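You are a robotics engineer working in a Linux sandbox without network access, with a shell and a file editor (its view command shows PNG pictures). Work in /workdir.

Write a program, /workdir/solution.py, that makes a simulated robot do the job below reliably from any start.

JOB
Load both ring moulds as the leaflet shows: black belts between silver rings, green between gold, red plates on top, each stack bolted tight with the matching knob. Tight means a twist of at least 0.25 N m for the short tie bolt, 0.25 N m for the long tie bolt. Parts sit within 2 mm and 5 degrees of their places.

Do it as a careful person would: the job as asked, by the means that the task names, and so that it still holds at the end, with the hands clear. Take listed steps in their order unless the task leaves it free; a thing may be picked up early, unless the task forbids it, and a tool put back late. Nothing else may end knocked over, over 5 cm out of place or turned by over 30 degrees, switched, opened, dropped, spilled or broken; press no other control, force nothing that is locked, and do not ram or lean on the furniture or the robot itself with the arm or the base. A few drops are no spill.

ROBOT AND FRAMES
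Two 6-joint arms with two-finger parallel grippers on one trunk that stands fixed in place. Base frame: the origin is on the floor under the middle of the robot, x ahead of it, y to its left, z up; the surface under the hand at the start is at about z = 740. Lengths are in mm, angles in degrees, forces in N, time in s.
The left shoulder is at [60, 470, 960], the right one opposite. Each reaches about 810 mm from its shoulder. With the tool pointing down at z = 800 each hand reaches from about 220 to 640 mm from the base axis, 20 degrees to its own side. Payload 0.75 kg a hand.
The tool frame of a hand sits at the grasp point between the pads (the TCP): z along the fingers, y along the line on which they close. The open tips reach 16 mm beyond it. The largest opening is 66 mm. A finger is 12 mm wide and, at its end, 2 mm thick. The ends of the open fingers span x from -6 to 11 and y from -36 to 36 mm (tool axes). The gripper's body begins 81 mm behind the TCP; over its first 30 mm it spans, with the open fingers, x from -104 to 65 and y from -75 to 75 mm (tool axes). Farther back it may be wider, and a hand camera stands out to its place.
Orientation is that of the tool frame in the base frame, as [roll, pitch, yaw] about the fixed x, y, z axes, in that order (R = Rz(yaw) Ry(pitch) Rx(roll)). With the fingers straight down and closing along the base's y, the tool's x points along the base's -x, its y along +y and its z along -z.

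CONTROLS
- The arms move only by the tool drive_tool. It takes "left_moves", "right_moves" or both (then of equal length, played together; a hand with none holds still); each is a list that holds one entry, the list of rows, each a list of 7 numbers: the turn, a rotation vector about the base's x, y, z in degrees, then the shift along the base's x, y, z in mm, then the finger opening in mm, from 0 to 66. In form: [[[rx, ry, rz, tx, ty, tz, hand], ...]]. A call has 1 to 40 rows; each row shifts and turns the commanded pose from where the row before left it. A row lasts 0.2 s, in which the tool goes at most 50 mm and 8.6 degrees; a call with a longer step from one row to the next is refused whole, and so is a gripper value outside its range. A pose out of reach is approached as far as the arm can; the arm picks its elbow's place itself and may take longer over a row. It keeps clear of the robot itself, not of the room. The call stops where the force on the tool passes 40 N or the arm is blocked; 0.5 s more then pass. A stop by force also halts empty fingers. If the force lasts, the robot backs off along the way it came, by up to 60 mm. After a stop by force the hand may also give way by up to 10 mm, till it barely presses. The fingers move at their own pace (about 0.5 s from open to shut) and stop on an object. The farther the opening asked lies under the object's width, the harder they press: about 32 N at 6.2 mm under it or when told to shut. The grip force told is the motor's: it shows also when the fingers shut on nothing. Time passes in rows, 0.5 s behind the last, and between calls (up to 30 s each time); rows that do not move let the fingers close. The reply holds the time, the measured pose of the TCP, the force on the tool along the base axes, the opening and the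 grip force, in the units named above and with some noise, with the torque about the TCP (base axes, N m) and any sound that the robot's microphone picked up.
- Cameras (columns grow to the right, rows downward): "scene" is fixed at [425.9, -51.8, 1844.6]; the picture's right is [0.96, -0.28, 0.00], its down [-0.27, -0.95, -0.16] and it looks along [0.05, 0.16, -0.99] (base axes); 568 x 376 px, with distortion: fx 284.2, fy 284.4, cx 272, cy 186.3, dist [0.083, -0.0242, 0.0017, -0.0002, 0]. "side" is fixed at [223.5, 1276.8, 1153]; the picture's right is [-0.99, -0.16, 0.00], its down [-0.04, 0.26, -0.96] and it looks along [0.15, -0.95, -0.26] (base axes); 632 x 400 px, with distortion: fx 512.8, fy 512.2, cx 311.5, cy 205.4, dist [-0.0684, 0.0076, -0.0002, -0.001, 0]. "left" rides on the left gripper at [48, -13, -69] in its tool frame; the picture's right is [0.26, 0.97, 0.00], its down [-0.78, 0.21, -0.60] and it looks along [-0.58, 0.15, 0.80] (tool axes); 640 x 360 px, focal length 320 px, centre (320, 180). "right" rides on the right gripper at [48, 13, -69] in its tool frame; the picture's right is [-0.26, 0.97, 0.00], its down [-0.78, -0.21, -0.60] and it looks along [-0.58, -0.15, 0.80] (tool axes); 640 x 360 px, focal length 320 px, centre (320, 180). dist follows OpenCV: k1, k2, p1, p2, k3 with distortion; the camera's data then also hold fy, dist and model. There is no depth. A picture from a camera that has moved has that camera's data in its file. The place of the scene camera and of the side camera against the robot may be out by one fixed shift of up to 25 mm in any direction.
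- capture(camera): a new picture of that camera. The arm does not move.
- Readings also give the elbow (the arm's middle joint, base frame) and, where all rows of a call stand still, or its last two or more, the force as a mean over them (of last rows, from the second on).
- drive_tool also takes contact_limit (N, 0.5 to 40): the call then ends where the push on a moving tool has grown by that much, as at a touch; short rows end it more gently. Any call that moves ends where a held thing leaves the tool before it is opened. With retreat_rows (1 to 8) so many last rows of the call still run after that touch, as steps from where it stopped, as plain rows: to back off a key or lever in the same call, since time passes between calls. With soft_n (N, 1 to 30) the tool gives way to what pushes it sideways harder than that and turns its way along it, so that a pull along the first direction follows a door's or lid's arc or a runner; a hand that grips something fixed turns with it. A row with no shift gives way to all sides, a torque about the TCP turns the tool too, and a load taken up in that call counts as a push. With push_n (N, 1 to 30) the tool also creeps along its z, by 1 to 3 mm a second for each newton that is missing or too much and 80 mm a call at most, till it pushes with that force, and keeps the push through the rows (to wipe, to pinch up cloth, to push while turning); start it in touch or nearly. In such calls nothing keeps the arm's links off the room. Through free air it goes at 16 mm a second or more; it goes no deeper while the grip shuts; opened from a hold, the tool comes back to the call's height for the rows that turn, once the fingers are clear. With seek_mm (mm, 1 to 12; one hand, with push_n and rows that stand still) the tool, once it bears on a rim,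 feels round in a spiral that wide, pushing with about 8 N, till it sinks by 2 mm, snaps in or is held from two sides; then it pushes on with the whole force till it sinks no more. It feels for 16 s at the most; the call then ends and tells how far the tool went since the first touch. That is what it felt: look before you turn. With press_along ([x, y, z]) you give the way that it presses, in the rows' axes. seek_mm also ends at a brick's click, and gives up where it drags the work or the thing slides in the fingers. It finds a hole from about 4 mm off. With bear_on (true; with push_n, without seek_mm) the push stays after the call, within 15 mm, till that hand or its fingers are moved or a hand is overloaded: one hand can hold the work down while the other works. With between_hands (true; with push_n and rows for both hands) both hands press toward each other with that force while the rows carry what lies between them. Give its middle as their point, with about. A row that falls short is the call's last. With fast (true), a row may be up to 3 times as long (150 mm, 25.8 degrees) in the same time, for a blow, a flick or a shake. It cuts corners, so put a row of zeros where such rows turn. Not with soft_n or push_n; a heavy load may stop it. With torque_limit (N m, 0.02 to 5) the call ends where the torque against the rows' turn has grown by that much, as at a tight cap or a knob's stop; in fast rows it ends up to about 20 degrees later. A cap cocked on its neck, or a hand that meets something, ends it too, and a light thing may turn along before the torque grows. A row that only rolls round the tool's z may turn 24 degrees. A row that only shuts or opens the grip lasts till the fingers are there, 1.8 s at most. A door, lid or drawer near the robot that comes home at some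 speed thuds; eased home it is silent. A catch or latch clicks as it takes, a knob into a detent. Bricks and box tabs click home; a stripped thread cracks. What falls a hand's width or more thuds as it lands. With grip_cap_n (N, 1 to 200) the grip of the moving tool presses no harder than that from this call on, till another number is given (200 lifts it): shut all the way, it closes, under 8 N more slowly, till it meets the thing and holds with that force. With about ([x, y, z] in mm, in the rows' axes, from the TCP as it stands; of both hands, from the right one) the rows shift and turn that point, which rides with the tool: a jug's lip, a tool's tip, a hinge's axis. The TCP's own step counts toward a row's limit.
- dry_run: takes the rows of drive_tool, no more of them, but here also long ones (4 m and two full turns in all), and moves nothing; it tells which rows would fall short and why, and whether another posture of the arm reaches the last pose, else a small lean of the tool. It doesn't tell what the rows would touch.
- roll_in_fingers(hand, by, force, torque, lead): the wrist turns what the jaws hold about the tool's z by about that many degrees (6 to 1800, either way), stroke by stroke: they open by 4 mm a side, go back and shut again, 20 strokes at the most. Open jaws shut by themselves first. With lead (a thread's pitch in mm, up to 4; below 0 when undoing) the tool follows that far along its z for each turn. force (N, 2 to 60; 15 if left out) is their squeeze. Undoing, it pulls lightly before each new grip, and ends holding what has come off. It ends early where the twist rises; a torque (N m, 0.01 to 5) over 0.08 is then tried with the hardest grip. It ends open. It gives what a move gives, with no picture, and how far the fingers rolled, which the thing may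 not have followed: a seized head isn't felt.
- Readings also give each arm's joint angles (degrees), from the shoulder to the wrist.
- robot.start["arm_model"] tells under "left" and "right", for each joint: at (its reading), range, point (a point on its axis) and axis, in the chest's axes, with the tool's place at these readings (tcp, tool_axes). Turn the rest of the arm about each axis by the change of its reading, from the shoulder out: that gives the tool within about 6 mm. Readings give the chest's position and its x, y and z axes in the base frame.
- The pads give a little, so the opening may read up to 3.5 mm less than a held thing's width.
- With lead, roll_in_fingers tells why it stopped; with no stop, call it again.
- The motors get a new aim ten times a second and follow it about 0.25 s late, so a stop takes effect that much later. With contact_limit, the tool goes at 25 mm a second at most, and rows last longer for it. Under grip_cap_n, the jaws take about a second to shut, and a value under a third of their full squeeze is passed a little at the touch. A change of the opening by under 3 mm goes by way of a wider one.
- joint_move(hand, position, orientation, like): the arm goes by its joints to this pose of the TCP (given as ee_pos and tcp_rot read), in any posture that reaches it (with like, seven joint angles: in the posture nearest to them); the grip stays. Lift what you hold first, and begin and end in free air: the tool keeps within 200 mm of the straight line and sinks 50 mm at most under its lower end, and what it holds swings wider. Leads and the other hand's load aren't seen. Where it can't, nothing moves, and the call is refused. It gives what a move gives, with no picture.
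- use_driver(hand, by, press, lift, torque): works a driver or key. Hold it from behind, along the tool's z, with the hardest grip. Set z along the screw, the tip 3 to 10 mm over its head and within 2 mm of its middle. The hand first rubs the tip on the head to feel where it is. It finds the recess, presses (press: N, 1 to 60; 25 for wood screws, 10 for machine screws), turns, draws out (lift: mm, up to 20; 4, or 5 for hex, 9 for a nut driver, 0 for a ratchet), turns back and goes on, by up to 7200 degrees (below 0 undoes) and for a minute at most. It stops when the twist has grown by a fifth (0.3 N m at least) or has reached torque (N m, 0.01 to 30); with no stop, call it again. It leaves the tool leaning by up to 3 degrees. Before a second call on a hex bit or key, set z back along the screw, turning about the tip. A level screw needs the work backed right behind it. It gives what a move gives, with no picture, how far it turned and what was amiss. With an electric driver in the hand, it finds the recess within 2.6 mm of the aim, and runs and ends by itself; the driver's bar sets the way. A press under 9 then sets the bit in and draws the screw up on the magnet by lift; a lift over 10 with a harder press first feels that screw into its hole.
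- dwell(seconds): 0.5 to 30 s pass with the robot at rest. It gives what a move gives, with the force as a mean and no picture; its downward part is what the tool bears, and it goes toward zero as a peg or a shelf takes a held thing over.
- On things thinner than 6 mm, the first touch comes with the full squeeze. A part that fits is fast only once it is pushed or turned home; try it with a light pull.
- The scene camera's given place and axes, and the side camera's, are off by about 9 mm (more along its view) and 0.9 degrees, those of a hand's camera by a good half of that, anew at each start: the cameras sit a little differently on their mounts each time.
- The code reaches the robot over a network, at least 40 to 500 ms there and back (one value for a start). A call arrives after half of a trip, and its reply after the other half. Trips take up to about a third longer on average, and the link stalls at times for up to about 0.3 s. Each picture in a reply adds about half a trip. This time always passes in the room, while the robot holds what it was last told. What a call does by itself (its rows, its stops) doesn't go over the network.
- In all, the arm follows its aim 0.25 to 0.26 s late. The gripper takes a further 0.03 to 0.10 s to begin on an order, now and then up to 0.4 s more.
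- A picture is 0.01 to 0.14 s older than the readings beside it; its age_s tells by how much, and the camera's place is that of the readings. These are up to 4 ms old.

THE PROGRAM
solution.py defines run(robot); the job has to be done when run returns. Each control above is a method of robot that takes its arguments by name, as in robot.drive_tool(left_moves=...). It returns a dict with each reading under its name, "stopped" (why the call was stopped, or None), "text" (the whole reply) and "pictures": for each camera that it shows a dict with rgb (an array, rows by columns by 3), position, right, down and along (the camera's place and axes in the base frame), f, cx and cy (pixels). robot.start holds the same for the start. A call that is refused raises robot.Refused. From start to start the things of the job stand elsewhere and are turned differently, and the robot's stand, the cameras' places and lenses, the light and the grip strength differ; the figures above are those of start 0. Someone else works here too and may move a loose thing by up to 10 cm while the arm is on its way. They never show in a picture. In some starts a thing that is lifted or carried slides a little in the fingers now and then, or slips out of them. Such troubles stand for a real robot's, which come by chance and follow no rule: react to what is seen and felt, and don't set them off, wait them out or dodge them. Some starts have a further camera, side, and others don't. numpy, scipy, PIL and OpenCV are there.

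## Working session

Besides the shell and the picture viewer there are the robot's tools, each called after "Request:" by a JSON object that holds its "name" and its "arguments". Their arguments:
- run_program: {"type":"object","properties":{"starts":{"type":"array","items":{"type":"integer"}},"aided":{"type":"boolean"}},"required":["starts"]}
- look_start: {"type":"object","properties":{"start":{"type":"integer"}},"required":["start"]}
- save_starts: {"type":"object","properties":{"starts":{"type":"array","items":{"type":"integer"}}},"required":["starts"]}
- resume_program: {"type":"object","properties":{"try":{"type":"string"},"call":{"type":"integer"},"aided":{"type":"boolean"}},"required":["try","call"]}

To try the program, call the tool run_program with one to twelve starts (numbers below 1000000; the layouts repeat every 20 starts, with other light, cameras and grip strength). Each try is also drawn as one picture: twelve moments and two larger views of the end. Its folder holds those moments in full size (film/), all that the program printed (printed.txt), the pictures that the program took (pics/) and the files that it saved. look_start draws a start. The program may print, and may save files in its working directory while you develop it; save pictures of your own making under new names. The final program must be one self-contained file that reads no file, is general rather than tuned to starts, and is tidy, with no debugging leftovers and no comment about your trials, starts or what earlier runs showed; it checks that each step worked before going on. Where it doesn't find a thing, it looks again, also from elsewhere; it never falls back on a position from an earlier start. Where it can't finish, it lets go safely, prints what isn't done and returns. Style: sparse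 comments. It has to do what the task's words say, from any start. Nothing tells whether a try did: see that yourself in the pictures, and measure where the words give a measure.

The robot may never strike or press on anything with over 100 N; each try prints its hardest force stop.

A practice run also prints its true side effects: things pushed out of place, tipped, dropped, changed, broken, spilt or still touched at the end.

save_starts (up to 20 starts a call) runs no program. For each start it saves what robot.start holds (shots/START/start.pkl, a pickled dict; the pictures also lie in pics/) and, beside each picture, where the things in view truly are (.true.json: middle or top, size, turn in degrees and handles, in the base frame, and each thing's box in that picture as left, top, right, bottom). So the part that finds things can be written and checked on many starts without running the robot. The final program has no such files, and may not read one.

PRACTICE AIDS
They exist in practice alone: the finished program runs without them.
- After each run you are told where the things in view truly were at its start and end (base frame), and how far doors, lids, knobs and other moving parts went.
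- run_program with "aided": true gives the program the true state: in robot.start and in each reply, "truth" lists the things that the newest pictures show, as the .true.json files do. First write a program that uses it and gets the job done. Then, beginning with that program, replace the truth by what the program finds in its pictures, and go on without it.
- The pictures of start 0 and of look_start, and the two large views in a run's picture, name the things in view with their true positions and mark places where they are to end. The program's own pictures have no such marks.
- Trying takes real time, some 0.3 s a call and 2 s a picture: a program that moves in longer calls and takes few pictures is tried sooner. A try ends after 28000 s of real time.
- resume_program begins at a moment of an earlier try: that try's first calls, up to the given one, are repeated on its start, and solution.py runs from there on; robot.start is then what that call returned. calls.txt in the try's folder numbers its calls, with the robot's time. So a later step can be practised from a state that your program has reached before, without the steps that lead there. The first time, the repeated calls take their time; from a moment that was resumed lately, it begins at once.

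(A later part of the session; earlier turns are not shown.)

```bash
cd /workdir; sed -n 1,400p src/d_job.py
```

```text
# ---------------------------------------------------------------- the job

FOOT = TABLE + 16
PARKED = (-25, 300, 20)
STROKE = 25
TIGHT = 0.25
LAID_OUT, LAID_IN = 58, -50


@dataclass(eq=False)
class Mould:
    ring: Kind
    belt: Kind
    bolt: Bolt
    foot: np.ndarray = None
    socket: np.ndarray = None
    arm: Arm = None
    tilt: float = 0
    top: np.ndarray = None
    top_kind: Kind = None

    def seat(self, kind):
        """Where the frame of the next part belongs."""
        return self.top + UP * (5.8 if kind.soft else PLATE.height if kind is self.bolt else self.ring.height - 6.5)


@dataclass(eq=False)
class Part:
    kind: Kind
    pose: np.ndarray
    fallen: bool = False

    @property
    def place(self):
        return self.pose[:3, 3]


class Job:
    def __init__(self, robot):
        self.robot = robot
        self.arms = [Arm(robot, "left"), Arm(robot, "right")]
        self.moulds = [Mould(SILVER, BLACK, SHORT), Mould(GOLD, GREEN, LONG)]
        self.parts = []
        self.misses = []
        self.busy = None
        self.scene_error = np.eye(4)
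        self.bare = 0

    # ---- moving about

    def posts(self):
        """Tall things, as (place, radius, top)."""
        stacks = [(m.top, 30, m.top[2] + m.top_kind.height) for m in self.moulds if m.top is not None]
        return stacks + [(m.socket, 20, m.socket[2] + m.bolt.height) for m in self.moulds if m.socket is not None]

    @staticmethod
    def overlap(points, posts, margin):
        """How far points would have to rise to be over all posts."""
        return max((top - points[norm((points - place)[:, :2], axis=1) < radius + margin, 2].min(initial=1e4)
                    for place, radius, top in posts), default=-1e4)

    def way(self, arm, stations, step):
        """Postures from station to station, and the wrist's height at each that clears what stands there."""
        load = [carry(arm.grip, circle(r, z, 12)) for r, z in arm.held.profile] if arm.held else []
        shape = np.vstack([hand_points(max(arm.gap, arm.opening)), *load])
        track = stations[:1] + [q for a, b in zip(stations, stations[1:]) for q in line(a, b, step)]
        clouds = [carry(arm.tool(q), shape) for q in track]
        need = np.array([polar(q)[2] + max(0, TABLE + 34 - c[:, 2].min(), self.overlap(c, self.posts(), 25) + 12)
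                         for q, c in zip(track, clouds)])
        return track, np.minimum(np.maximum.accumulate(need), np.maximum.accumulate(need[::-1])[::-1])

    def travel(self, arm, goal):
        """Go to a posture, no higher than it takes. A load goes round tall things rather than over them."""
        if self.busy is not arm:
            self.park()
        self.busy, speed = arm, 30 if arm.held else 40
        ways = [self.way(arm, [arm.q, goal], speed / 3)]
        ends = polar(arm.q), polar(goal)
        _, reach, height = np.minimum(*ends)[:3]
        for inward in (0, 70) if arm.held else ():
            corners = [joints([u[0], max(reach - inward, 180), height, *u[3:]]) for u in ends]
            ways.append(self.way(arm, [arm.q, *corners, goal], speed / 3))
        lowest = min(need.min() for _, need in ways)
        track, need = min(ways, key=lambda way: (way[1] - lowest + 15).sum())
        level = np.array([polar(q)[2] for q in track])
        keep = [*range(0, len(track) - 1, 3), len(track) - 1]
        corners = [raised(track[i], need[max(i - 3, 0):i + 4].max() - level[i]) for i in keep]
        path = line(arm.q, corners[0], 15) + corners[:1] if need[:4].max() > level[0] + 15 else []
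        for a, b in zip(corners, corners[1:]):
            path += line(a, b, speed + 5)
        if need[-4:].max() > level[-1] + 1:
            path += line(corners[-1], goal, 20)
        arm.follow(path, hold=3)
        if norm((arm.tool() - arm.tool(goal))[:3, 3]) > 8:
            dbg('ANCHOR', (arm.tool() - arm.tool(goal))[:3, 3], polar(goal))
            arm.anchor(goal)

    def park(self):
        if self.busy:
            self.travel(self.busy, self.busy.aloft(*PARKED))
            self.busy.anchor()
        self.busy = None

    def look_at(self, arm, point, tilt, back, swing=None):
        """A picture that shows a point just under the fingertips, so far beyond them; at another tilt if need be."""
        for more in (*range(0, 40, 4), *range(-4, -32, -4)):
            grip = fingertips(tilt + more)
            grip[:3, 3] += unit(grip[:3, 3] - arm.mount[:3, 3]) * [1, 0, 1] * back
            if arm.solve(point, grip, swing) is not None:
                break
        arm.opening = 66
        self.travel(arm, arm.reach(point, grip, swing))
        return arm.look()

    # ---- finding things

    def scene(self):
        self.park()
        view = View(self.robot.capture(camera="scene")["pictures"]["scene"])
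        view.camera = self.scene_error @ view.camera
        self.bare = np.maximum(self.bare, view.colour("table"))
        return view

    def sweep(self, arm):
        """Pictures of an arm's side of the table from its own camera."""
        arm.opening = 66
        views = []
        for turn in (10, 28, 46):
            self.travel(arm, arm.aloft(turn, 400, -3))
            views.append(arm.look())
        return views

    def note(self, views, bare=0.55):
        """List the parts that lie on the table."""
        self.parts = [p for p in self.parts if p.fallen]
        for view in views:
            for kind in LOOSE:
                for place in view.spot(kind, BENCH, 560, bare):
                    taken = [p.place for p in self.parts] + [post[0] for post in self.posts()]
                    if all(norm((place - other)[:2]) > 45 for other in taken):
                        self.parts.append(Part(kind, frame(place)))
        dbg(len(self.parts), *[f'{p.kind.colour}{p.place[:2].round()}' for p in self.parts])

    def find_fixtures(self, views):
        feet = [[p for view in views for p in view.spot(m.ring, BENCH + UP * (FOOT - TABLE), 560, ground="black")]
                for m in self.moulds]
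        pairs = [(a, b) for a in feet[0] for b in feet[1] if 80 < norm(a - b) < 140]
        for mould, foot in zip(self.moulds, pairs[0] if pairs else ()):
            mould.foot, mould.top, mould.top_kind = foot, foot, mould.ring
            places = [p for view in views for p in view.spot_knob(mould.bolt, BENCH, 560)]
            mould.socket = next((p for p in places if all(norm((p - f)[:2]) > 110 for f in pairs[0])), None)
        return all(m.socket is not None for m in self.moulds)

    def calibrate(self, arm, mould):
        """Learn how far the joints truly lie from their readings, by looking at a mould from several sides."""
        sights, first = [], np.r_[mould.foot, np.zeros(12)]
        x = first

        def errors(v):
            rows = [(v - first) / [60, 60, 1, 0.5, 0.7, 1, 5, 5, 5, 1.5, 1.5, 1.5, 0.5, 0.5, 0.5]]
            for q, local in sights:
                pose = arm.flange(q + v[3:9]) @ frame(v[9:12], v[12:]) @ arm.mount @ local
                rows.append(np.r_[pose[:3, 3] - v[:3], np.degrees(pose[:2, 2])] * 500 / local[2, 3])
            return np.concatenate(rows)

        for back, tilt, swing, aside in ((190, 12, 0, 0), (120, 12, 0, 35), (100, 15, 35, 0), (100, 30, 22, 0),
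                                         (110, 22, 0, -35), (100, 15, -35, 0), (100, 30, -22, 0), (90, 40, None, 0),
                                         (50, 32, None, 0)):
            point = x[:3] + UP * 22 + np.cross(UP, arm.outward(x[:3])) * aside
            view = self.look_at(arm, point, tilt, back, swing)
            guesses = [frame(p) for p in [x[:3], *view.spot(mould.ring, x[:3], 50, ground="black")]]
            pose, score = view.fit(mould.ring, guesses, (10, 10, 12), 6)
            if score > 0.4:
                sights.append((arm.q - arm.offset, inv(view.camera) @ pose))
                x = least_squares(errors, x, loss="soft_l1").x
                arm.offset, arm.skew, mould.top = x[3:9], frame(x[9:12], x[12:]), x[:3]
                arm.read(arm.reply)
        dbg('cal', x, errors(x)[15:].std() / 2)
        if len(sights) < 4:
            raise Trouble(f"the {arm.hand} camera does not make out the {mould.ring.colour} mould")
        mould.arm, mould.foot = arm, x[:3]
        for mould.tilt in range(24, 50, 2):
            q = arm.solve(mould.foot + UP * 10, fingertips(mould.tilt))
            if q is not None and q[1] < 68.5 and q[2] > np.interp(mould.tilt, [26, 42], [52, 33]):
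                break

    def prepare(self):
        for arm in self.arms * 2:
            if arm.command is None:
                with suppress(self.robot.Refused):
                    arm.jump(arm.aloft(*PARKED))
        if any(arm.command is None for arm in self.arms):
            raise Trouble("the arms cannot be moved aside")
        views = [self.scene()]
        for arm in self.arms:
            own = self.sweep(arm)
            arm.mount = fit_mount(own, arm.mount)
            views += own
        if not self.find_fixtures(views[:1]) and not self.find_fixtures(views):
            raise Trouble("the moulds and their bolts are not to be seen")
        rough = np.mean([m.foot for m in self.moulds], 0)
        for arm, mould in zip(self.arms, sorted(self.moulds, key=lambda m: -m.foot[1])):
            self.calibrate(arm, mould)
            self.inspect(mould)
            dbg('mould', mould.foot, mould.tilt, norm((mould.foot - arm.shoulder)[:2]))
        self.scene_error = frame((np.mean([m.foot for m in self.moulds], 0) - rough) * [1, 1, 0])
        for mould in self.moulds:
            mould.socket = carry(self.scene_error, mould.socket)
        self.note([self.scene()])

    def inspect(self, mould, behind=()):
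        """Look at the top of a stack, and note anew where it is."""
        view = self.look_at(mould.arm, mould.top + UP * (mould.top_kind.height + 6), mould.tilt, 30)
        pose, score = view.fit(mould.top_kind, [frame(mould.top)], (4, 4, 3), behind=behind)
        if score > 0.55:
            mould.top = pose[:3, 3]
        return view

    def find_fallen(self, kind, near):
        """Search round a place, from several sides, for a part that has come down there, and list it."""
        TAG[0] = 'hunt ' + kind.colour
        ground, found = np.r_[near[:2], TABLE], []
        others = [p.place for p in self.parts if p.kind.colour == kind.colour] + [m.foot for m in self.moulds]
        stacks = [column(m.top + UP * 12, 24) for m in self.moulds]
        tops = [m.top + UP * (m.top_kind.height - drop) for m in self.moulds for drop in (2, 10)
                if norm((m.top - ground)[:2]) < 60]
        arms = [arm for arm in self.arms if norm(ground - arm.shoulder) < 760]
        for arm, swing in product(sorted(arms, key=lambda a: norm(ground - a.shoulder)), (0, 30, -30)):
            view = self.look_at(arm, ground + UP * 35, 10, 150, swing)
            for side in filter(None, (kind, kind.reverse)):
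                fits = view.hunt(side, [ground, ground + UP * 11], 80, 180, others, stacks), view.hunt(side, tops, 24, 37)
                found += [(Part(side, pose, fallen=True), score) for pose, score in fits
                          if self.is_loose(side, pose) and view.tint(side, pose) > 0.25]
            if best(found)[1] > 0.6:
                break
        part, score = best(found)
        if score < (0.35 if isinstance(kind, Bolt) else 0.45):
            return False
        dbg('FOUND', part.kind.name, part.place, lean(part.pose), score)
        self.parts.append(part)
        return True

    def find_stray(self, kind):
        """Search for a part wherever something lies that isn't listed, and round the moulds."""
        known = [p.place for p in self.parts] + [place for place, _, _ in self.posts()]
        places = self.scene().strays(self.bare, known)[:4] + [m.foot for m in self.moulds]
        dbg('strays', *places)
        return any(self.find_fallen(kind, place) for place in places)

    def is_loose(self, kind, pose):
        """Whether a pose is not that of a part which has been stacked."""
        return pose is not None and not any(
            norm((pose[:3, 3] - m.top)[:2]) < 10 and pose[2, 3] < m.top[2] + (0 if kind.soft else 6) for m in self.moulds)

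    def doubt(self, part):
        """How often a part could not be taken where it is."""
        return sum(kind is part.kind and norm((place - part.place)[:2]) < 30 for kind, place in self.misses)

    # ---- handling loose parts

    def grasp_cost(self, arm, part, q):
        """How near the hand comes to other things, and the arm to its limits, when it takes a part so."""
        if q is None:
            return np.inf
        others = [post for post in self.posts() if post[2] > part.place[2] + 12]
        others += [(p.place, 26, p.place[2] + p.kind.height) for p in self.parts if p is not part]
        a, b = [m.foot for m in self.moulds]
        others += [(a + t * (b - a), 44, FOOT - 4) for t in np.linspace(-0.2, 1.2, 5)]
        cloud = carry(arm.tool(q), hand_points(part.kind.opening))
        cost = sum(20 * (self.overlap(cloud, others, m) > -m / 2) for m in (-8, -4, 0, 4, 8, 12))
        cost += 100 * (cloud[:, 2].min() < min(TABLE, part.place[2]) - 2)
        return cost + 4 * max(0, 42 - q[2]) + 10 * max(0, q[1] - 68)

    def grasp_plan(self, arm, part, tilt):
        """(cost, grip, swing) of the best way to take a part at this tilt."""
        plans = []
        for side, swing in product((1, -1) if part.kind.soft else (1,), (None, 20, -20, 35, -35, 55, -55)):
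            grip = part.kind.grip(tilt, side * arm.side)
            cost = self.grasp_cost(arm, part, arm.solve(part.place, grip, swing, part.pose[:3, 2]))
            plans.append((cost + abs(swing or 0) / 4 + (side < 0), grip, swing))
            if plans[-1][0] < 5:
                break
        return min(plans, key=lambda plan: plan[0])

    def locate(self, part, pose, score):
        if score < 0.35:
            self.parts.remove(part)
            raise Trouble(f"the {part.kind.name} is not where it was")
        part.pose = pose if lean(pose) > 3 else upright(pose)

    def seize(self, arm, part, grip):
        arm.shut()
        dbg('   gap', arm.gap, arm.reply[arm.hand + '_grip_force'])
        if not arm.grips(part.kind):
            raise Trouble(f"the fingers missed the {part.kind.name}")
        arm.held, arm.grip = part.kind, grip
        self.parts = [p for p in self.parts if p is not part]

    def pick(self, arm, part, tilt):
        kind = part.kind
        TAG[0] = 'pick ' + kind.colour
        view = self.look_at(arm, part.place + UP * 12, min(tilt, 28), 60)
        guesses = [part.pose] + [frame(p) for p in view.spot(kind, part.place, 26)[:1]]
        pose, score = view.fit(kind, guesses, (9, 9, 7), 4)
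        if kind.reverse and score < 0.65:
            other, better = view.fit(kind.reverse, guesses, (9, 9, 7), 4)
            if better > max(score + 0.1, 0.5):
                part.kind, part.pose, part.fallen = kind.reverse, other, True
                raise Trouble(f"the {kind.name} lies the other way up")
        self.locate(part, pose, score)
        cost, grip, swing = self.grasp_plan(arm, part, tilt)
        dbg(arm.hand, 'pick', kind.name, part.place, 'tilt', tilt, 'cost', cost, swing, 't', arm.reply['clock'])
        if cost == np.inf:
            raise Trouble(f"the {kind.name} is out of reach")
        axis, arm.opening = part.pose[:3, 2], kind.opening
        self.travel(arm, arm.reach(part.place + axis * 15, grip, swing, axis))
        pose, score = arm.look().fit(kind, [part.pose], (4, 4, 3))
        if not 0.2 < score < 0.45:
            self.locate(part, pose, score)
        arm.settle(part.place + UP * 0.3, grip, swing, (1.5, 1.5, 0.8), axis=axis)
        self.seize(arm, part, grip)

    @staticmethod
    def regard(arm):
        """See how the held part lies in the fingers. Gives by how much that has changed."""
        kind, view = arm.held, arm.look()
        if not arm.grips(kind):
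            raise Trouble(f"the {kind.name} is no longer held as it was")
        pose, score = view.fit(kind, [arm.tool() @ arm.grip], (3, 3, 2), 6)
        if score < 0.55:
            slid = [arm.tool() @ frame(FINGERTIP, (0, a, 0)) @ inv(frame(FINGERTIP)) @ arm.grip for a in range(-28, 29, 7)]
            other, better = view.fit(kind, slid, (9, 9, 9), 8)
            if better > max(score + 0.1, 0.3):
                pose = other
            elif score < 0.25:
                return 0
        grip = inv(arm.tool()) @ pose
        if kind.soft and lean(grip, arm.grip[:3, 2]) < 6:
            grip[:3, :3] = arm.grip[:3, :3]
        change, arm.grip = norm((grip - arm.grip)[:3, 3]), grip
        return change

    def free_spot(self, *holds):
        """A bare place on the table with room for hands, each given as (arm, tilt)."""
        grid, share = self.scene().chart(BENCH, 560)
        crowding = np.float32(3000 * np.maximum(0, 0.99 - share("table", 0, 48, 1)))
        for place, _, _ in self.posts():
            crowding += 3 * np.maximum(0, 115 - norm((grid - place)[..., :2], axis=-1))
        cost, wrists = crowding + 0.2 * np.maximum(0, 400 - grid[..., 0]) + 0.02 * abs(grid[..., 1]), []
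        for arm, tilt in holds:
            wrists.append(norm((grid - arm.shoulder)[..., :2], axis=-1) - 215 * np.sin(np.radians(tilt)))
            for behind in (95,) if tilt > 50 else (-50, -140) if tilt < -30 else ():
                cost += 0.3 * sample(crowding, (grid - behind * arm.outward(grid) - grid[0, 0])[..., 1::-1] / 2)
        far, near = np.max(wrists, 0), np.min(wrists, 0)
        cost += np.maximum(far, 483) + 10 * np.maximum(0, far - 570) + 2 * np.maximum(0, 290 - near)
        dbg('free', cost.min(), grid[np.unravel_index(cost.argmin(), cost.shape)])
        return grid[np.unravel_index(cost.argmin(), cost.shape)]

    def set_down(self, arm, spot):
        TAG[0] = 'relay'
        part = Part(arm.held, frame(spot), fallen=arm.held not in LOOSE)
        self.travel(arm, arm.reach(spot + UP * 18, arm.grip))
        arm.follow(line(arm.q, arm.reach(spot - UP * 5, arm.grip), 8), learn=False)
        arm.release(part.kind.opening)
        self.parts.append(part)
        arm.rise(18)
        return part

    def hand_on(self, part, taker):
        """Set a part down where the taker, an (arm, tilt), can get at it."""
        giver = min(product(self.arms, range(12, 50, 4)),
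                    key=lambda hold: self.grasp_plan(hold[0], part, hold[1])[0] + abs(hold[1] - 24) / 2)
        spot = self.free_spot(giver, taker)
        self.pick(giver[0], part, giver[1])
        return self.set_down(giver[0], spot)

    def turn_over(self, arm, part):
        """Swing an upturned part by its rim till it leans the right way, and let it settle on the table."""
        if self.grasp_plan(arm, part, LAID_OUT)[0] > 4 or norm(part.place - arm.shoulder) < 450:
            part = self.hand_on(part, (arm, LAID_OUT))
        spot, grip = self.free_spot((arm, LAID_IN)), frame(part.kind.pinch, (0, 180 + LAID_IN, 0))
        self.pick(arm, part, LAID_OUT)
        TAG[0] = 'turn over'
        self.travel(arm, arm.reach(spot + UP * 48, grip))
        arm.settle(spot + UP * 31, grip, None, (6, 6, 1.5), 2, learn=False)
        arm.release(66)
        arm.rise(50)
        self.find_fallen(part.kind.reverse, spot)

    def topple(self, part):
        """Tip over a belt that stands on its tread, or a bolt on its knob. Gives the place where it falls."""
        TAG[0] = 'topple'
        kind, arm = part.kind, min(self.arms, key=lambda a: norm(part.place - a.shoulder))
        grip = frame((2.5, 0, 7), (0, 180 + np.interp(norm((part.place - arm.shoulder)[:2]), [560, 710], [16, 44]), 0))
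        if kind.soft:
            top, way = carry(part.pose, UP * kind.height / 2) + UP * 22, unit(part.pose[:3, 2] * [1, 1, 0])
        else:
            top, way = part.place + UP * (kind.length - 16), np.cross(UP, arm.outward(part.place))
        start, end = min(((top + 36 * w, top - (20 if kind.soft else 45) * w) for w in (way, -way)),
                         key=lambda ends: sum(self.grasp_cost(arm, part, arm.solve(p, grip)) for p in ends))
```

```bash
cd /workdir; sed -n 400,760p src/d_job.py
```

```text
                         key=lambda ends: sum(self.grasp_cost(arm, part, arm.solve(p, grip)) for p in ends))
        self.parts.remove(part)
        arm.opening = 4
        self.travel(arm, arm.reach(start + UP * 35, grip))
        arm.follow(line(arm.q, arm.reach(start, grip), 8), learn=False)
        arm.follow(line(arm.q, arm.reach(end, grip), 5), learn=False)
        arm.rise(40)
        return end

    def choose(self, mould, kind):
        """The part of a kind that is best taken next; looks about for it if need be."""
        def listed(doubts=np.inf):
            return [p for p in self.parts if kind in (p.kind, p.kind.reverse) and self.doubt(p) < doubts]

        if not listed():
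            self.note([self.scene()])
        if not listed(2) and not self.find_stray(kind):
            self.note([self.scene(), *self.sweep(self.arms[0]), *self.sweep(self.arms[1])], 0.45)
        if not listed():
            raise Trouble(f"no {kind.name} is to be seen")
        return min(listed(), key=lambda p: (min(self.grasp_plan(mould.arm, p, mould.tilt)[0], 50) + p.place[0] / 100
                                            + 100 * (self.doubt(p) - p.fallen)))

    def fetch(self, mould, kind):
        arm = mould.arm
        for _ in range(4):
            part = self.choose(mould, kind)
            try:
                if kind.soft and lean(part.pose) > 55:
                    self.find_fallen(kind, self.topple(part))
                elif part.kind is not kind:
                    self.turn_over(arm, part)
                else:
                    if self.grasp_plan(arm, part, mould.tilt)[0] > 30 or self.doubt(part):
                        part = self.hand_on(part, (arm, mould.tilt))
                    return self.pick(arm, part, mould.tilt)
            except Trouble:
                self.misses.append((part.kind, part.place))
                raise
        raise Trouble(f"the {kind.name} does not come to lie flat")

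    def recover(self):
        """Get the working hand clear after a trouble. Gives the place where it lost what it held."""
        arm, lost = self.busy, None
        if arm is None:
            return None
        if arm.held and arm.gap < 1.5:
            lost, arm.held = (arm.tool() @ arm.grip)[:3, 3], None
        if not arm.held:
            arm.opening = min(66, arm.gap + 14)
        with suppress(Trouble):
            arm.rise(90)
        arm.anchor()
        return lost

    # ---- stacking

    def place(self, mould):
        arm, kind = mould.arm, mould.arm.held
        TAG[0] = 'place ' + kind.colour
        seat = mould.seat(kind)
        self.travel(arm, arm.reach(seat + UP * (26 if kind.soft else 18), arm.grip))
        self.regard(arm)
        for _ in range(3):
            if kind.soft:
                arm.settle(seat + UP * max(5, 15.5 - kind.height), arm.grip, None, (0.6, 0.6, 1.2), 8)
                if self.regard(arm) < 1.3:
                    break
            else:
                arm.settle(seat + UP * 10, arm.grip, None, (1.5, 1.5, 2.5), 4)
                if arm.settle(seat - UP, arm.grip, None, (2, 2, 2), 2, learn=False)[2] < 3.5:
                    break
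                self.regard(arm)
        arm.release(kind.opening)
        arm.rise(22)

    def nudge(self, mould, pose):
        """Ease a belt that has caught on the core into its groove: shift it from outside, or press it down."""
        arm, seat = mould.arm, mould.seat(mould.belt)
        grip, aside = fingertips(mould.tilt), (pose[:3, 3] - seat) * [1, 1, 0]
        top = seat + UP * mould.belt.height
        arm.opening = 66 if norm(aside) > 2.5 else 49
        self.travel(arm, arm.reach(top + aside + UP * 18, grip))
        if arm.opening == 66:
            arm.settle(seat + aside + UP * 2, grip, tries=3, learn=False)
            arm.release(54)
            arm.settle(seat - 2 * unit(aside) + UP * 2, grip, None, (0.6, 0.6, 2), 3, learn=False)
            arm.release(66)
        else:
            arm.settle(top + aside + UP * 8, grip, None, (1.5, 1, 3), 3)
            pressed = arm.reach(top + aside - UP * 6, grip)
            rubbed = arm.reach(top - 2 * unit(pose[:3, 2] * [1, 1, 0]) - UP * 10, grip)
            arm.follow(line(arm.q, pressed, 5) + [pressed] + line(pressed, rubbed, 1.5), learn=False)
        arm.rise(28)

    def is_seated(self, mould, kind):
        TAG[0] = 'check ' + kind.colour
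        if not kind.soft:
            seat = mould.seat(kind)
            view = self.look_at(mould.arm, seat + UP * (kind.height + 6), mould.tilt, 30)
            pose, score = view.fit(kind, [frame(seat)], (5, 5, 6), 5)
            if score < 0.45 or lean(pose) > 2.5 or (abs(pose[:3, 3] - seat) > [3.5, 3.5, 2.5]).any():
                return False
            mould.top, mould.top_kind = pose[:3, 3], kind
            return True
        for nudges_left in range(6, -1, -1):
            view = self.inspect(mould, [(kind.profile, frame(mould.seat(kind)))])
            seat, core = mould.seat(kind), [(mould.ring.profile, frame(mould.top))]
            fits = [view.fit(kind, [frame(seat)], (1, 1, 1), 6, core),
                    view.hunt(kind, [seat, seat + UP * 7], 12, 25, behind=core)]
            pose, score = best((p, s) for p, s in fits if s and -2.5 < p[2, 3] - seat[2] < 14 and view.tint(kind, p) > 0.5)
            if score < 0.45:
                return False
            miss = pose[:3, 3] - seat
            if lean(pose) < 2.2 and norm(miss) < 2.2:
                return True
            if nudges_left:
                dbg('NUDGE', miss, lean(pose))
                self.nudge(mould, pose)
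        return False

    def stack(self, mould, kind):
        """Put the next part on a mould, and go on till it is seen to sit there."""
        last_seen, was_over_stack = None, False
        for attempt in range(12):
            try:
                if attempt:
                    dbg('RETRY', last_seen)
                    self.put_back()
                    if was_over_stack and self.is_seated(mould, kind):
                        return
                    if last_seen is not None:
                        self.find_fallen(kind, last_seen)
                    self.note([self.scene()])
                self.fetch(mould, kind)
                was_over_stack = True
                self.place(mould)
                last_seen = mould.top
                if self.is_seated(mould, kind):
                    return
            except Trouble as trouble:
                dbg('TROUBLE', trouble)
                last_seen = self.recover()
        raise Trouble(f"no {kind.name} could be seated")

    def put_back(self):
        for arm in self.arms:
            if arm.held and not isinstance(arm.held, Bolt):
                self.set_down(arm, self.free_spot((arm, lean(arm.grip, -UP))))

    # ---- bolting

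    @staticmethod
    def bolt_grip(mould, stations):
        """The least tilted hold on the knob that reaches these points, each at its swing."""
        for tilt in range(20, 48, 2):
            grip = mould.bolt.grip(tilt)
            postures = [mould.arm.solve(point, grip, swing) for point, swing in stations]
            if all(q is not None and q[2] > np.interp(tilt, [34, 46], [46, 36]) for q in postures):
                break
        dbg('bolt tilt', tilt)
        return grip

    @staticmethod
    def see_knob(view, bolt, near, span, sunk):
        """The pose of a standing bolt whose shaft is hidden from so far under its hub, or None."""
        guesses = [frame(near, UP * turn) for turn in range(0, 60, 10)]
        pose, score = view.fit(bolt, guesses, span, 3, [column(near - UP * sunk, 16 + span[0])])
        return pose if score > 0.4 else None

    def take_standing(self, mould, near):
        """Take a bolt by its knob if it stands near a place."""
        arm, bolt = mould.arm, mould.bolt
        TAG[0] = 'take bolt'
        clear = UP * (bolt.length + 22)
        grip = self.bolt_grip(mould, [(mould.seat(bolt) + clear, None), (near + clear, None)])
        knob = self.see_knob(self.look_at(arm, near + UP * 17, 15, 90), bolt, near, (27, 27, 9), 18)
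        if knob is not None:
            self.travel(arm, arm.reach(knob[:3, 3] + UP * 26, grip))
            knob = self.see_knob(arm.look(), bolt, knob[:3, 3], (5, 5, 4), 18)
        if knob is not None:
            arm.settle(knob[:3, 3], grip)
            self.seize(arm, Part(bolt, knob), grip)
            arm.rise(bolt.length + 5)

    def knob_plan(self, arm, part, tilt, askew):
        """(cost, arm, level frame at the knob, slant to the shaft) for taking a lying bolt at this tilt."""
        knob = carry(part.pose, part.kind.grip_at)
        axis = carry(frame(turn=UP * (askew - bearing(arm.outward(knob)))), part.pose[:3, 2])
        along = fingertips(tilt)[2, :3]
        across, grip = unit(np.cross(axis, along)), frame(part.kind.pinch)
        grip[:3, :3] = np.cross(across, along), across, along
        cost = self.grasp_cost(arm, part, arm.solve(knob, grip, 0))
        slant = np.degrees(np.arccos(-along @ axis))
        return cost + abs(askew) + (40 + abs(tilt)) * (slant > 50), arm, grip, slant

    def take_lying(self, mould, part):
        """Take a fallen bolt by its knob; or lay it down with its tip toward the shoulder, so that this can be done."""
        bolt = part.kind
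        TAG[0] = 'lying bolt'
        holds = [(mould.arm, -35, 0), *product(self.arms, (-12, 0, 12, 24, 36), (0, 12, -12))]
        cost, arm, grip, slant = min((self.knob_plan(a, part, tilt, askew) for a, tilt, askew in holds),
                                     key=lambda plan: plan[0] + 30 * (plan[1] is not mould.arm))
        dbg(arm.hand, 'lying', part.place, part.pose[:3, 2], 'cost', cost, 'slant', slant)
        self.parts.remove(part)
        ready = arm is mould.arm and slant <= 50
        spot = None if ready else self.free_spot((arm, slant - LYING), (mould.arm, -35 * (arm is mould.arm)))
        arm.opening = bolt.opening
        self.travel(arm, arm.reach(carry(part.pose, bolt.grip_at) + UP * 42, grip, 0))
        pose, score = arm.look().fit(bolt, [part.pose @ frame(turn=UP * turn) for turn in range(0, 60, 10)], (9, 9, 7), 5)
        if score < 0.25:
            raise Trouble(f"the {bolt.name} is not where it was")
        arm.settle(carry(pose, bolt.grip_at), grip, 0, (1.5, 1.5, 1.5))
        self.seize(arm, part, bolt.grip(slant))
        if not ready:
            grip, swing = frame(bolt.pinch, (0, 180 + slant - LYING, 0)), None if slant > LYING + 12 else 0
            self.travel(arm, arm.reach(spot + UP * 40, grip, swing))
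            arm.follow(line(arm.q, arm.reach(spot + UP * 15, grip, swing), 6), learn=False)
            arm.release(bolt.opening)
            arm.rise(40)
        return spot

    def fetch_bolt(self, mould, last_seen):
        bolt = mould.bolt
        self.take_standing(mould, mould.socket)
        for _ in range(6):
            if mould.arm.held:
                return
            if not (last_seen is not None and self.find_fallen(bolt, last_seen) or self.find_stray(bolt)):
                break
            part = self.parts[-1]
            if lean(part.pose) < 20:
                self.take_standing(mould, self.parts.pop().place)
            else:
                last_seen = self.topple(part) if lean(part.pose) > 150 else self.take_lying(mould, part)
        raise Trouble(f"the {bolt.name} cannot be got hold of")

    def insert(self, mould):
        arm, bolt = mould.arm, mould.bolt
        TAG[0] = 'insert'
        seat = mould.seat(bolt)
        self.regard(arm)
        self.travel(arm, arm.reach(seat + UP * (bolt.length + 20), arm.grip))
        for aside in (np.zeros(3), np.zeros(3), *circle(2, 0, 5)):
            self.regard(arm)
            arm.settle(seat + aside + UP * (bolt.length + 6), arm.grip, None, (0.7, 0.7, 2.5), 8)
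            arm.follow(line(arm.q, raised(arm.q, -20), 4), learn=False)
            dbg('   in', (arm.tool() @ arm.grip)[:3, 3] - seat - UP * bolt.length)
            if (arm.tool() @ arm.grip)[2, 3] < seat[2] + bolt.length - 6:
                arm.follow(line(arm.q, arm.reach(seat + UP * 2, arm.grip), 4), learn=False)
                dbg('   down', (arm.tool() @ arm.grip)[:3, 3] - seat)
                if (arm.tool() @ arm.grip)[2, 3] < seat[2] + bolt.length / 2:
                    return arm.release(bolt.opening)
            arm.rise(seat[2] + bolt.length + 10 - (arm.tool() @ arm.grip)[2, 3])
        raise Trouble(f"the {bolt.name} does not go into its stack")

    def is_inserted(self, mould):
        bolt, seat = mould.bolt, mould.seat(mould.bolt)
        view = self.look_at(mould.arm, seat + UP * 30, mould.tilt, 20)
        knob = self.see_knob(view, bolt, seat + UP * 2, (4, 4, 6), 2)
        return knob is not None and view.tint(bolt, knob) > 0.5

    @staticmethod
    def stroke(mould, centre, grip, press, limits):
        """Grip the knob and twist it once. Gives whether the twist reached its limit."""
        arm = mould.arm
        arm.follow(arm.arc(centre, grip, STROKE, 7), learn=False)
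        arm.anchor()
        arm.settle(centre, grip, STROKE, (2, 3, 2), 3)
        arm.shut()
        if arm.grips(mould.bolt):
            with suppress(Trouble):
                arm.send([arm.rest(q) for q in arm.arc(centre - UP * press, grip, -STROKE, 5)], **limits)
        stopped = arm.reply["stopped"] or ""
        dbg('   twist', arm.reply[arm.hand + "_moment"][2], 'gap', arm.gap, 'f', arm.reply[arm.hand + "_wrist_force"], stopped[:70])
        arm.release(mould.bolt.opening)
        return "torque" in stopped

    def tighten(self, mould):
        """Screw the knob down till the fingers slip on it. Gives whether it then stood a twist over the one asked."""
        arm, bolt, seat = mould.arm, mould.bolt, mould.seat(mould.bolt)
        TAG[0] = 'turn'
        grip = self.bolt_grip(mould, [(seat + UP * 4, STROKE + 2), (seat + UP * 4, -STROKE - 2)])
        arm.opening = bolt.opening
        self.travel(arm, arm.reach(seat + UP * 26, grip, 0))
        knob = self.see_knob(arm.look(), bolt, seat + UP * 2, (4, 4, 6), 2)
        if knob is not None:
            arm.settle(knob[:3, 3], grip, 0, (3, 3, 3), 2)
        stalls = 0
        for _ in range(100):
            if knob is None:
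                raise Trouble(f"the {bolt.name} is not to be seen in its stack")
            testing = stalls >= 9 and stalls % 3 == 0
            sink, press = ((0, 1), (2.5, 1), (0, 7))[stalls % 3]
            before, limits = knob, {"torque_limit": 1.15 * TIGHT} if testing else {}
            resisted = self.stroke(mould, knob[:3, 3] - UP * sink, grip, press, limits)
            knob = self.see_knob(arm.look(), bolt, before[:3, 3], (4, 4, 3), 1)
            if knob is None:
                continue
            turned = (bearing(before[:3, 0]) - bearing(knob[:3, 0]) + 3) % 60 - 3
            dbg('   stroke', knob[:3, 3] - seat, 'turned', turned, 'stalls', stalls, 'resisted', resisted)
            if turned < 1.2 * STROKE and knob[2, 3] < seat[2] + 1.5:
                stalls += 1
            if resisted and turned < 2 or stalls > 24:
                mould.top, mould.top_kind = knob[:3, 3], bolt
                arm.rise(40)
                return resisted
        raise Trouble(f"the {bolt.name} does not come tight")

    def fasten(self, mould):
        """Bolt a stack down. Gives whether the bolt has proved tight."""
        last_seen = None
        for attempt in range(6):
            try:
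                if mould.arm.held or not (attempt and self.is_inserted(mould)):
                    if not mould.arm.held:
                        self.fetch_bolt(mould, last_seen)
                    self.insert(mould)
                return self.tighten(mould)
            except Trouble as trouble:
                dbg('TROUBLE', trouble)
                last_seen = self.recover()
        raise Trouble(f"the {mould.bolt.name} could not be screwed down")

    def withdraw(self):
        """Put down what is held, and get the hands clear."""
        for step in (self.recover, self.put_back, self.recover, self.park):
            with suppress(Trouble, self.robot.Refused):
                step()


def run(robot):
    job = Job(robot)
    layers = [[m.belt, m.ring] * 3 + [m.belt, PLATE, m.bolt] for m in job.moulds]
    steps = [step for layer in zip(*layers) for step in zip(job.moulds, layer)]
    try:
        job.prepare()
        while steps:
            mould, kind = steps[0]
            if kind is not mould.bolt:
                job.stack(mould, kind)
            elif not job.fasten(mould):
                dbg('UNPROVED')
                print(f"The {kind.name} is screwed down, but the fingers slip before they prove it tight.")
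            steps.pop(0)
        job.park()
        dbg('DONE')
        print("Both moulds are loaded and bolted.")
    except (Trouble, robot.Refused) as trouble:
        dbg('FAILED', trouble)
        job.withdraw()
        print(f"Stopped: {trouble}. Not done:", ", ".join(f"{k.name} on the {m.ring.colour} mould" for m, k in steps))
```

```bash
cd /workdir; cat /tmp/e4.py; cat dev/inject.py; cat dev/hook.py; cat dev/build.sh
```

```text
# dev only: drops things on purpose
P_PART,P_BOLT,MAXB=0,1,2
_rng=[None];_fresh=[False];_nb={}
_seize=Job.seize
def seize_(self,arm,part,grip):
    _seize(self,arm,part,grip);_fresh[0]=True
    if _rng[0] is None: _rng[0]=np.random.default_rng(int(abs(arm.q.sum())*1e4))
Job.seize=seize_
_travel=Job.travel;_drop=[False]
def travel_(self,arm,goal):
    if arm.held and _fresh[0]:
        _fresh[0]=False;b=isinstance(arm.held,Bolt)
        _drop[0]=_rng[0].random()<(P_BOLT*(_nb.get(arm.held,0)<MAXB)*(TAG[0]=='insert') if b else P_PART)
        if _drop[0]: _nb[arm.held]=_nb.get(arm.held,0)+1
    _travel(self,arm,goal)
Job.travel=travel_
_send=Arm.send
def send_(self,commands,openings=None,**k):
    if _drop[0] and self.held:
        _drop[0]=False;n=int(_rng[0].integers(5,max(6,min(17,len(commands)-4))))
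        _send(self,commands[:n+2],[0]*(n-1)+[min(66,self.gap+7)]*3);_send(self,[self.command],[0])
        dbg('DROP',self.held.name,(self.flange(commands[n-1]+self.offset)@self.skew@self.grip)[:3,3],'gap',self.gap)
        raise Trouble('injected drop')
    _send(self,commands,openings,**k)
Arm.send=send_
_stroke=Job.stroke;_seated=set()
def stroke_(mould,centre,grip,press,limits):
    if mould in _seated: return _stroke(mould,centre,grip,press,limits)
    if _stroke(mould,centre,grip,press,dict(torque_limit=.08)) and centre[2]<mould.seat(mould.bolt)[2]+1: _seated.add(mould);dbg('   SEATED')
    return False
Job.stroke=staticmethod(stroke_)
def run(robot):
    job=Job(robot);job.prepare();rng=np.random.default_rng(int(abs(robot.start['left_ee_pos'][0])*10))
    def shot(tag):
        for c in ('side','scene'):
            with suppress(Exception): robot.capture(camera=c);break
        dbg('SHOT',tag,NC[0])
    def upset(m,kind,t0,t1,h):
        arm=m.arm;part=job.choose(m,kind)
        if job.grasp_plan(arm,part,t0)[0]>4 or norm(part.place-arm.shoulder)<450: part=job.hand_on(part,(arm,58))
        spot=job.free_spot((arm,-50));job.pick(arm,part,t0);grip=frame(FINGERTIP,(0,180+t1,0))
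        job.travel(arm,arm.reach(spot+UP*50,grip));arm.settle(spot+UP*h,grip,None,(6,6,1.5),2,learn=False)
        arm.release(kind.opening if kind.soft else 66);arm.follow(line(arm.q,arm.reach(spot+UP*(h+14)+28*arm.outward(spot),grip),5),learn=False);arm.rise(50)
        return spot
    def tries(f,name):
        for i in range(3):
            try: f();dbg('R ok',name,i);return True
            except Trouble as e: dbg('TROUBLE',e);job.recover();job.put_back();job.note([job.scene()])
        dbg('R FAIL',name)
    a,b=job.moulds
    for m,kind in [((a,PLATE),),((b,PLATE),)][rng.integers(2)]:
        try: spot=upset(m,kind,*((44,-46,30) if kind.soft else (50,-50,33)))
        except Trouble as e: dbg('TROUBLE upset',e);job.recover();job.put_back();job.note([job.scene()]);continue
        dbg('R upset',kind.name,job.find_fallen(kind,spot))
        if tries(lambda:job.fetch(m,kind),kind.name): job.put_back()
    st=Job.stroke;n=[0]
    def few(*a):
        n[0]+=1
        if n[0]%4==0: raise StopIteration
        return st(*a)
    Job.stroke=staticmethod(few)
    for m in job.moulds:
        m.top=m.foot+UP*4*(m.ring.height-6.5);m.top_kind=PLATE
        try: job.fasten(m)
        except StopIteration: dbg('R ok',m.bolt.name);m.arm.rise(50);m.top=m.seat(m.bolt);m.top_kind=m.bolt
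        except Trouble as e: dbg('R FAIL',e)
# dev only: drops things on purpose
P_PART,P_BOLT,MAXB=0.2,0.6,1
_rng=[None];_fresh=[False];_nb={}
_seize=Job.seize
def seize_(self,arm,part,grip):
    _seize(self,arm,part,grip);_fresh[0]=True
    if _rng[0] is None: _rng[0]=np.random.default_rng(int(abs(arm.q.sum())*1e4))
Job.seize=seize_
_travel=Job.travel;_drop=[False]
def travel_(self,arm,goal):
    if arm.held and _fresh[0]:
        _fresh[0]=False;b=isinstance(arm.held,Bolt)
        _drop[0]=_rng[0].random()<(P_BOLT*(_nb.get(arm.held,0)<MAXB)*(TAG[0]=='insert') if b else P_PART)
        if _drop[0]: _nb[arm.held]=_nb.get(arm.held,0)+1
    _travel(self,arm,goal)
Job.travel=travel_
_send=Arm.send
def send_(self,commands,openings=None,**k):
    if _drop[0] and self.held:
        _drop[0]=False;n=int(_rng[0].integers(5,max(6,min(17,len(commands)-4))))
        _send(self,commands[:n+2],[0]*(n-1)+[min(66,self.gap+7)]*3);_send(self,[self.command],[0])
        dbg('DROP',self.held.name,(self.flange(commands[n-1]+self.offset)@self.skew@self.grip)[:3,3],'gap',self.gap)
        raise Trouble('injected drop')
    _send(self,commands,openings,**k)
Arm.send=send_
_stroke=Job.stroke;_seated=set()
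def stroke_(mould,centre,grip,press,limits):
    if mould in _seated: return _stroke(mould,centre,grip,press,limits)
    if _stroke(mould,centre,grip,press,dict(torque_limit=.08)) and centre[2]<mould.seat(mould.bolt)[2]+1: _seated.add(mould);dbg('   SEATED')
    return False
Job.stroke=staticmethod(stroke_)

import pickle as _pk, time as _tm
np.set_printoptions(precision=1,suppress=True,linewidth=200)
LOG=[];VIEWS=[];_F=open('dbg.txt','w')
def dbg(*a): print(*[round(float(x),2) if isinstance(x,(float,np.floating)) else x for x in a],file=_F,flush=True)
def _look(self):
    c=self.robot.capture(camera=self.hand);v=View(c['pictures'][self.hand],self);v.n=len(VIEWS)
    VIEWS.append(dict(hand=self.hand,q=self.q,gap=self.gap,jpg=cv2.imencode('.jpg',v.rgb,[1,97,cv2.IMWRITE_JPEG_SAMPLING_FACTOR,cv2.IMWRITE_JPEG_SAMPLING_FACTOR_444])[1],mount=self.mount,skew=self.skew,offset=self.offset,fits=[],clock=self.reply['clock'],truth=c.get('truth'),tag=TAG[0]));return v
TAG=['']
Arm.look=_look
_fit=View.fit
def fit_(self,kind,guesses,*a,**k):
    p,s=_fit(self,kind,guesses,*a,**k)
    VIEWS[self.n]['fits'].append(dict(kind=kind.name,pose=p,score=s,guess=guesses[0],camera=self.camera,at=self.project(carry(p,self.outline(kind,p,k.get('behind',a[2] if len(a)>2 else ()))[0])).astype(np.float32)))
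    dbg(f'   v{self.n}',kind.name,p[:3,3],'d',(p-guesses[0])[:3,3],'lean',np.degrees(p[:2,2]),'sc',s);return p,s
View.fit=fit_
_hunt=View.hunt
def hunt_(self,kind,grounds,*a,**k):
    p,s=_hunt(self,kind,grounds,*a,**k)
    if p is not None:
        VIEWS[self.n]['fits'].append(dict(kind=kind.name,pose=p,score=s,args=(grounds,a,k),camera=self.camera,at=self.project(carry(p,self.outline(kind,p)[0])).astype(np.float32)))
        dbg(f'   v{self.n} hunt',kind.name,p[:3,3],'lean',np.degrees(p[:2,2]),'sc',s,'tint',self.tint(kind,p))
    return p,s
View.hunt=hunt_
STATES=[];NC=[0]
class _R:
    def __init__(s,r): s.r=r;s.start=r.start;s.Refused=r.Refused
    def __getattr__(s,k):
        def f(**a): NC[0]+=1;return getattr(s.r,k)(**a)
        return f
def _state(job):
    return dict(call=NC[0],arms=[{k:getattr(a,k) for k in('mount','skew','offset','trim','command','opening')} for a in job.arms],busy=job.busy and job.busy.hand,err=job.scene_error,
      moulds=[dict(foot=m.foot,socket=m.socket,tilt=m.tilt,top=m.top,top_kind=m.top_kind.name,arm=m.arm.hand) for m in job.moulds],parts=[(p.kind.name,p.pose) for p in job.parts])
def _wrap(f):
    def g(job,m,*a): STATES.append(_state(job));dbg('STEP',len(STATES)-1,m.ring.colour,*[k.name for k in a],'call',NC[0]);return f(job,m,*a)
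    return g
Job.stack=_wrap(Job.stack);Job.fasten=_wrap(Job.fasten)
_follow=Arm.follow
def follow_(self,path,*a,**k):
    q0=self.q;t=self.trim;r=_follow(self,path,*a,**k);LOG.append(dict(hand=self.hand,q0=q0,path=path,q1=self.q,trim=t,a=a,k=k,tag=TAG[0],gap=self.gap));return r
Arm.follow=follow_
_settle=Arm.settle
def settle_(self,point,*a,**k):
    n=len(LOG);m=_settle(self,point,*a,**k);dbg('   settle',point,'miss',m,'calls',len(LOG)-n);return m
Arm.settle=settle_
_run=run
def run(robot):
    try: _run(_R(robot))
    finally: _pk.dump(dict(views=VIEWS,moves=LOG,states=STATES),open('log.pkl','wb'));dbg('cpu',_tm.process_time())
cd /workdir; cat src/*.py $1 dev/hook.py > solution.py; python3 -c "import ast;ast.parse(open('solution.py').read())"
```

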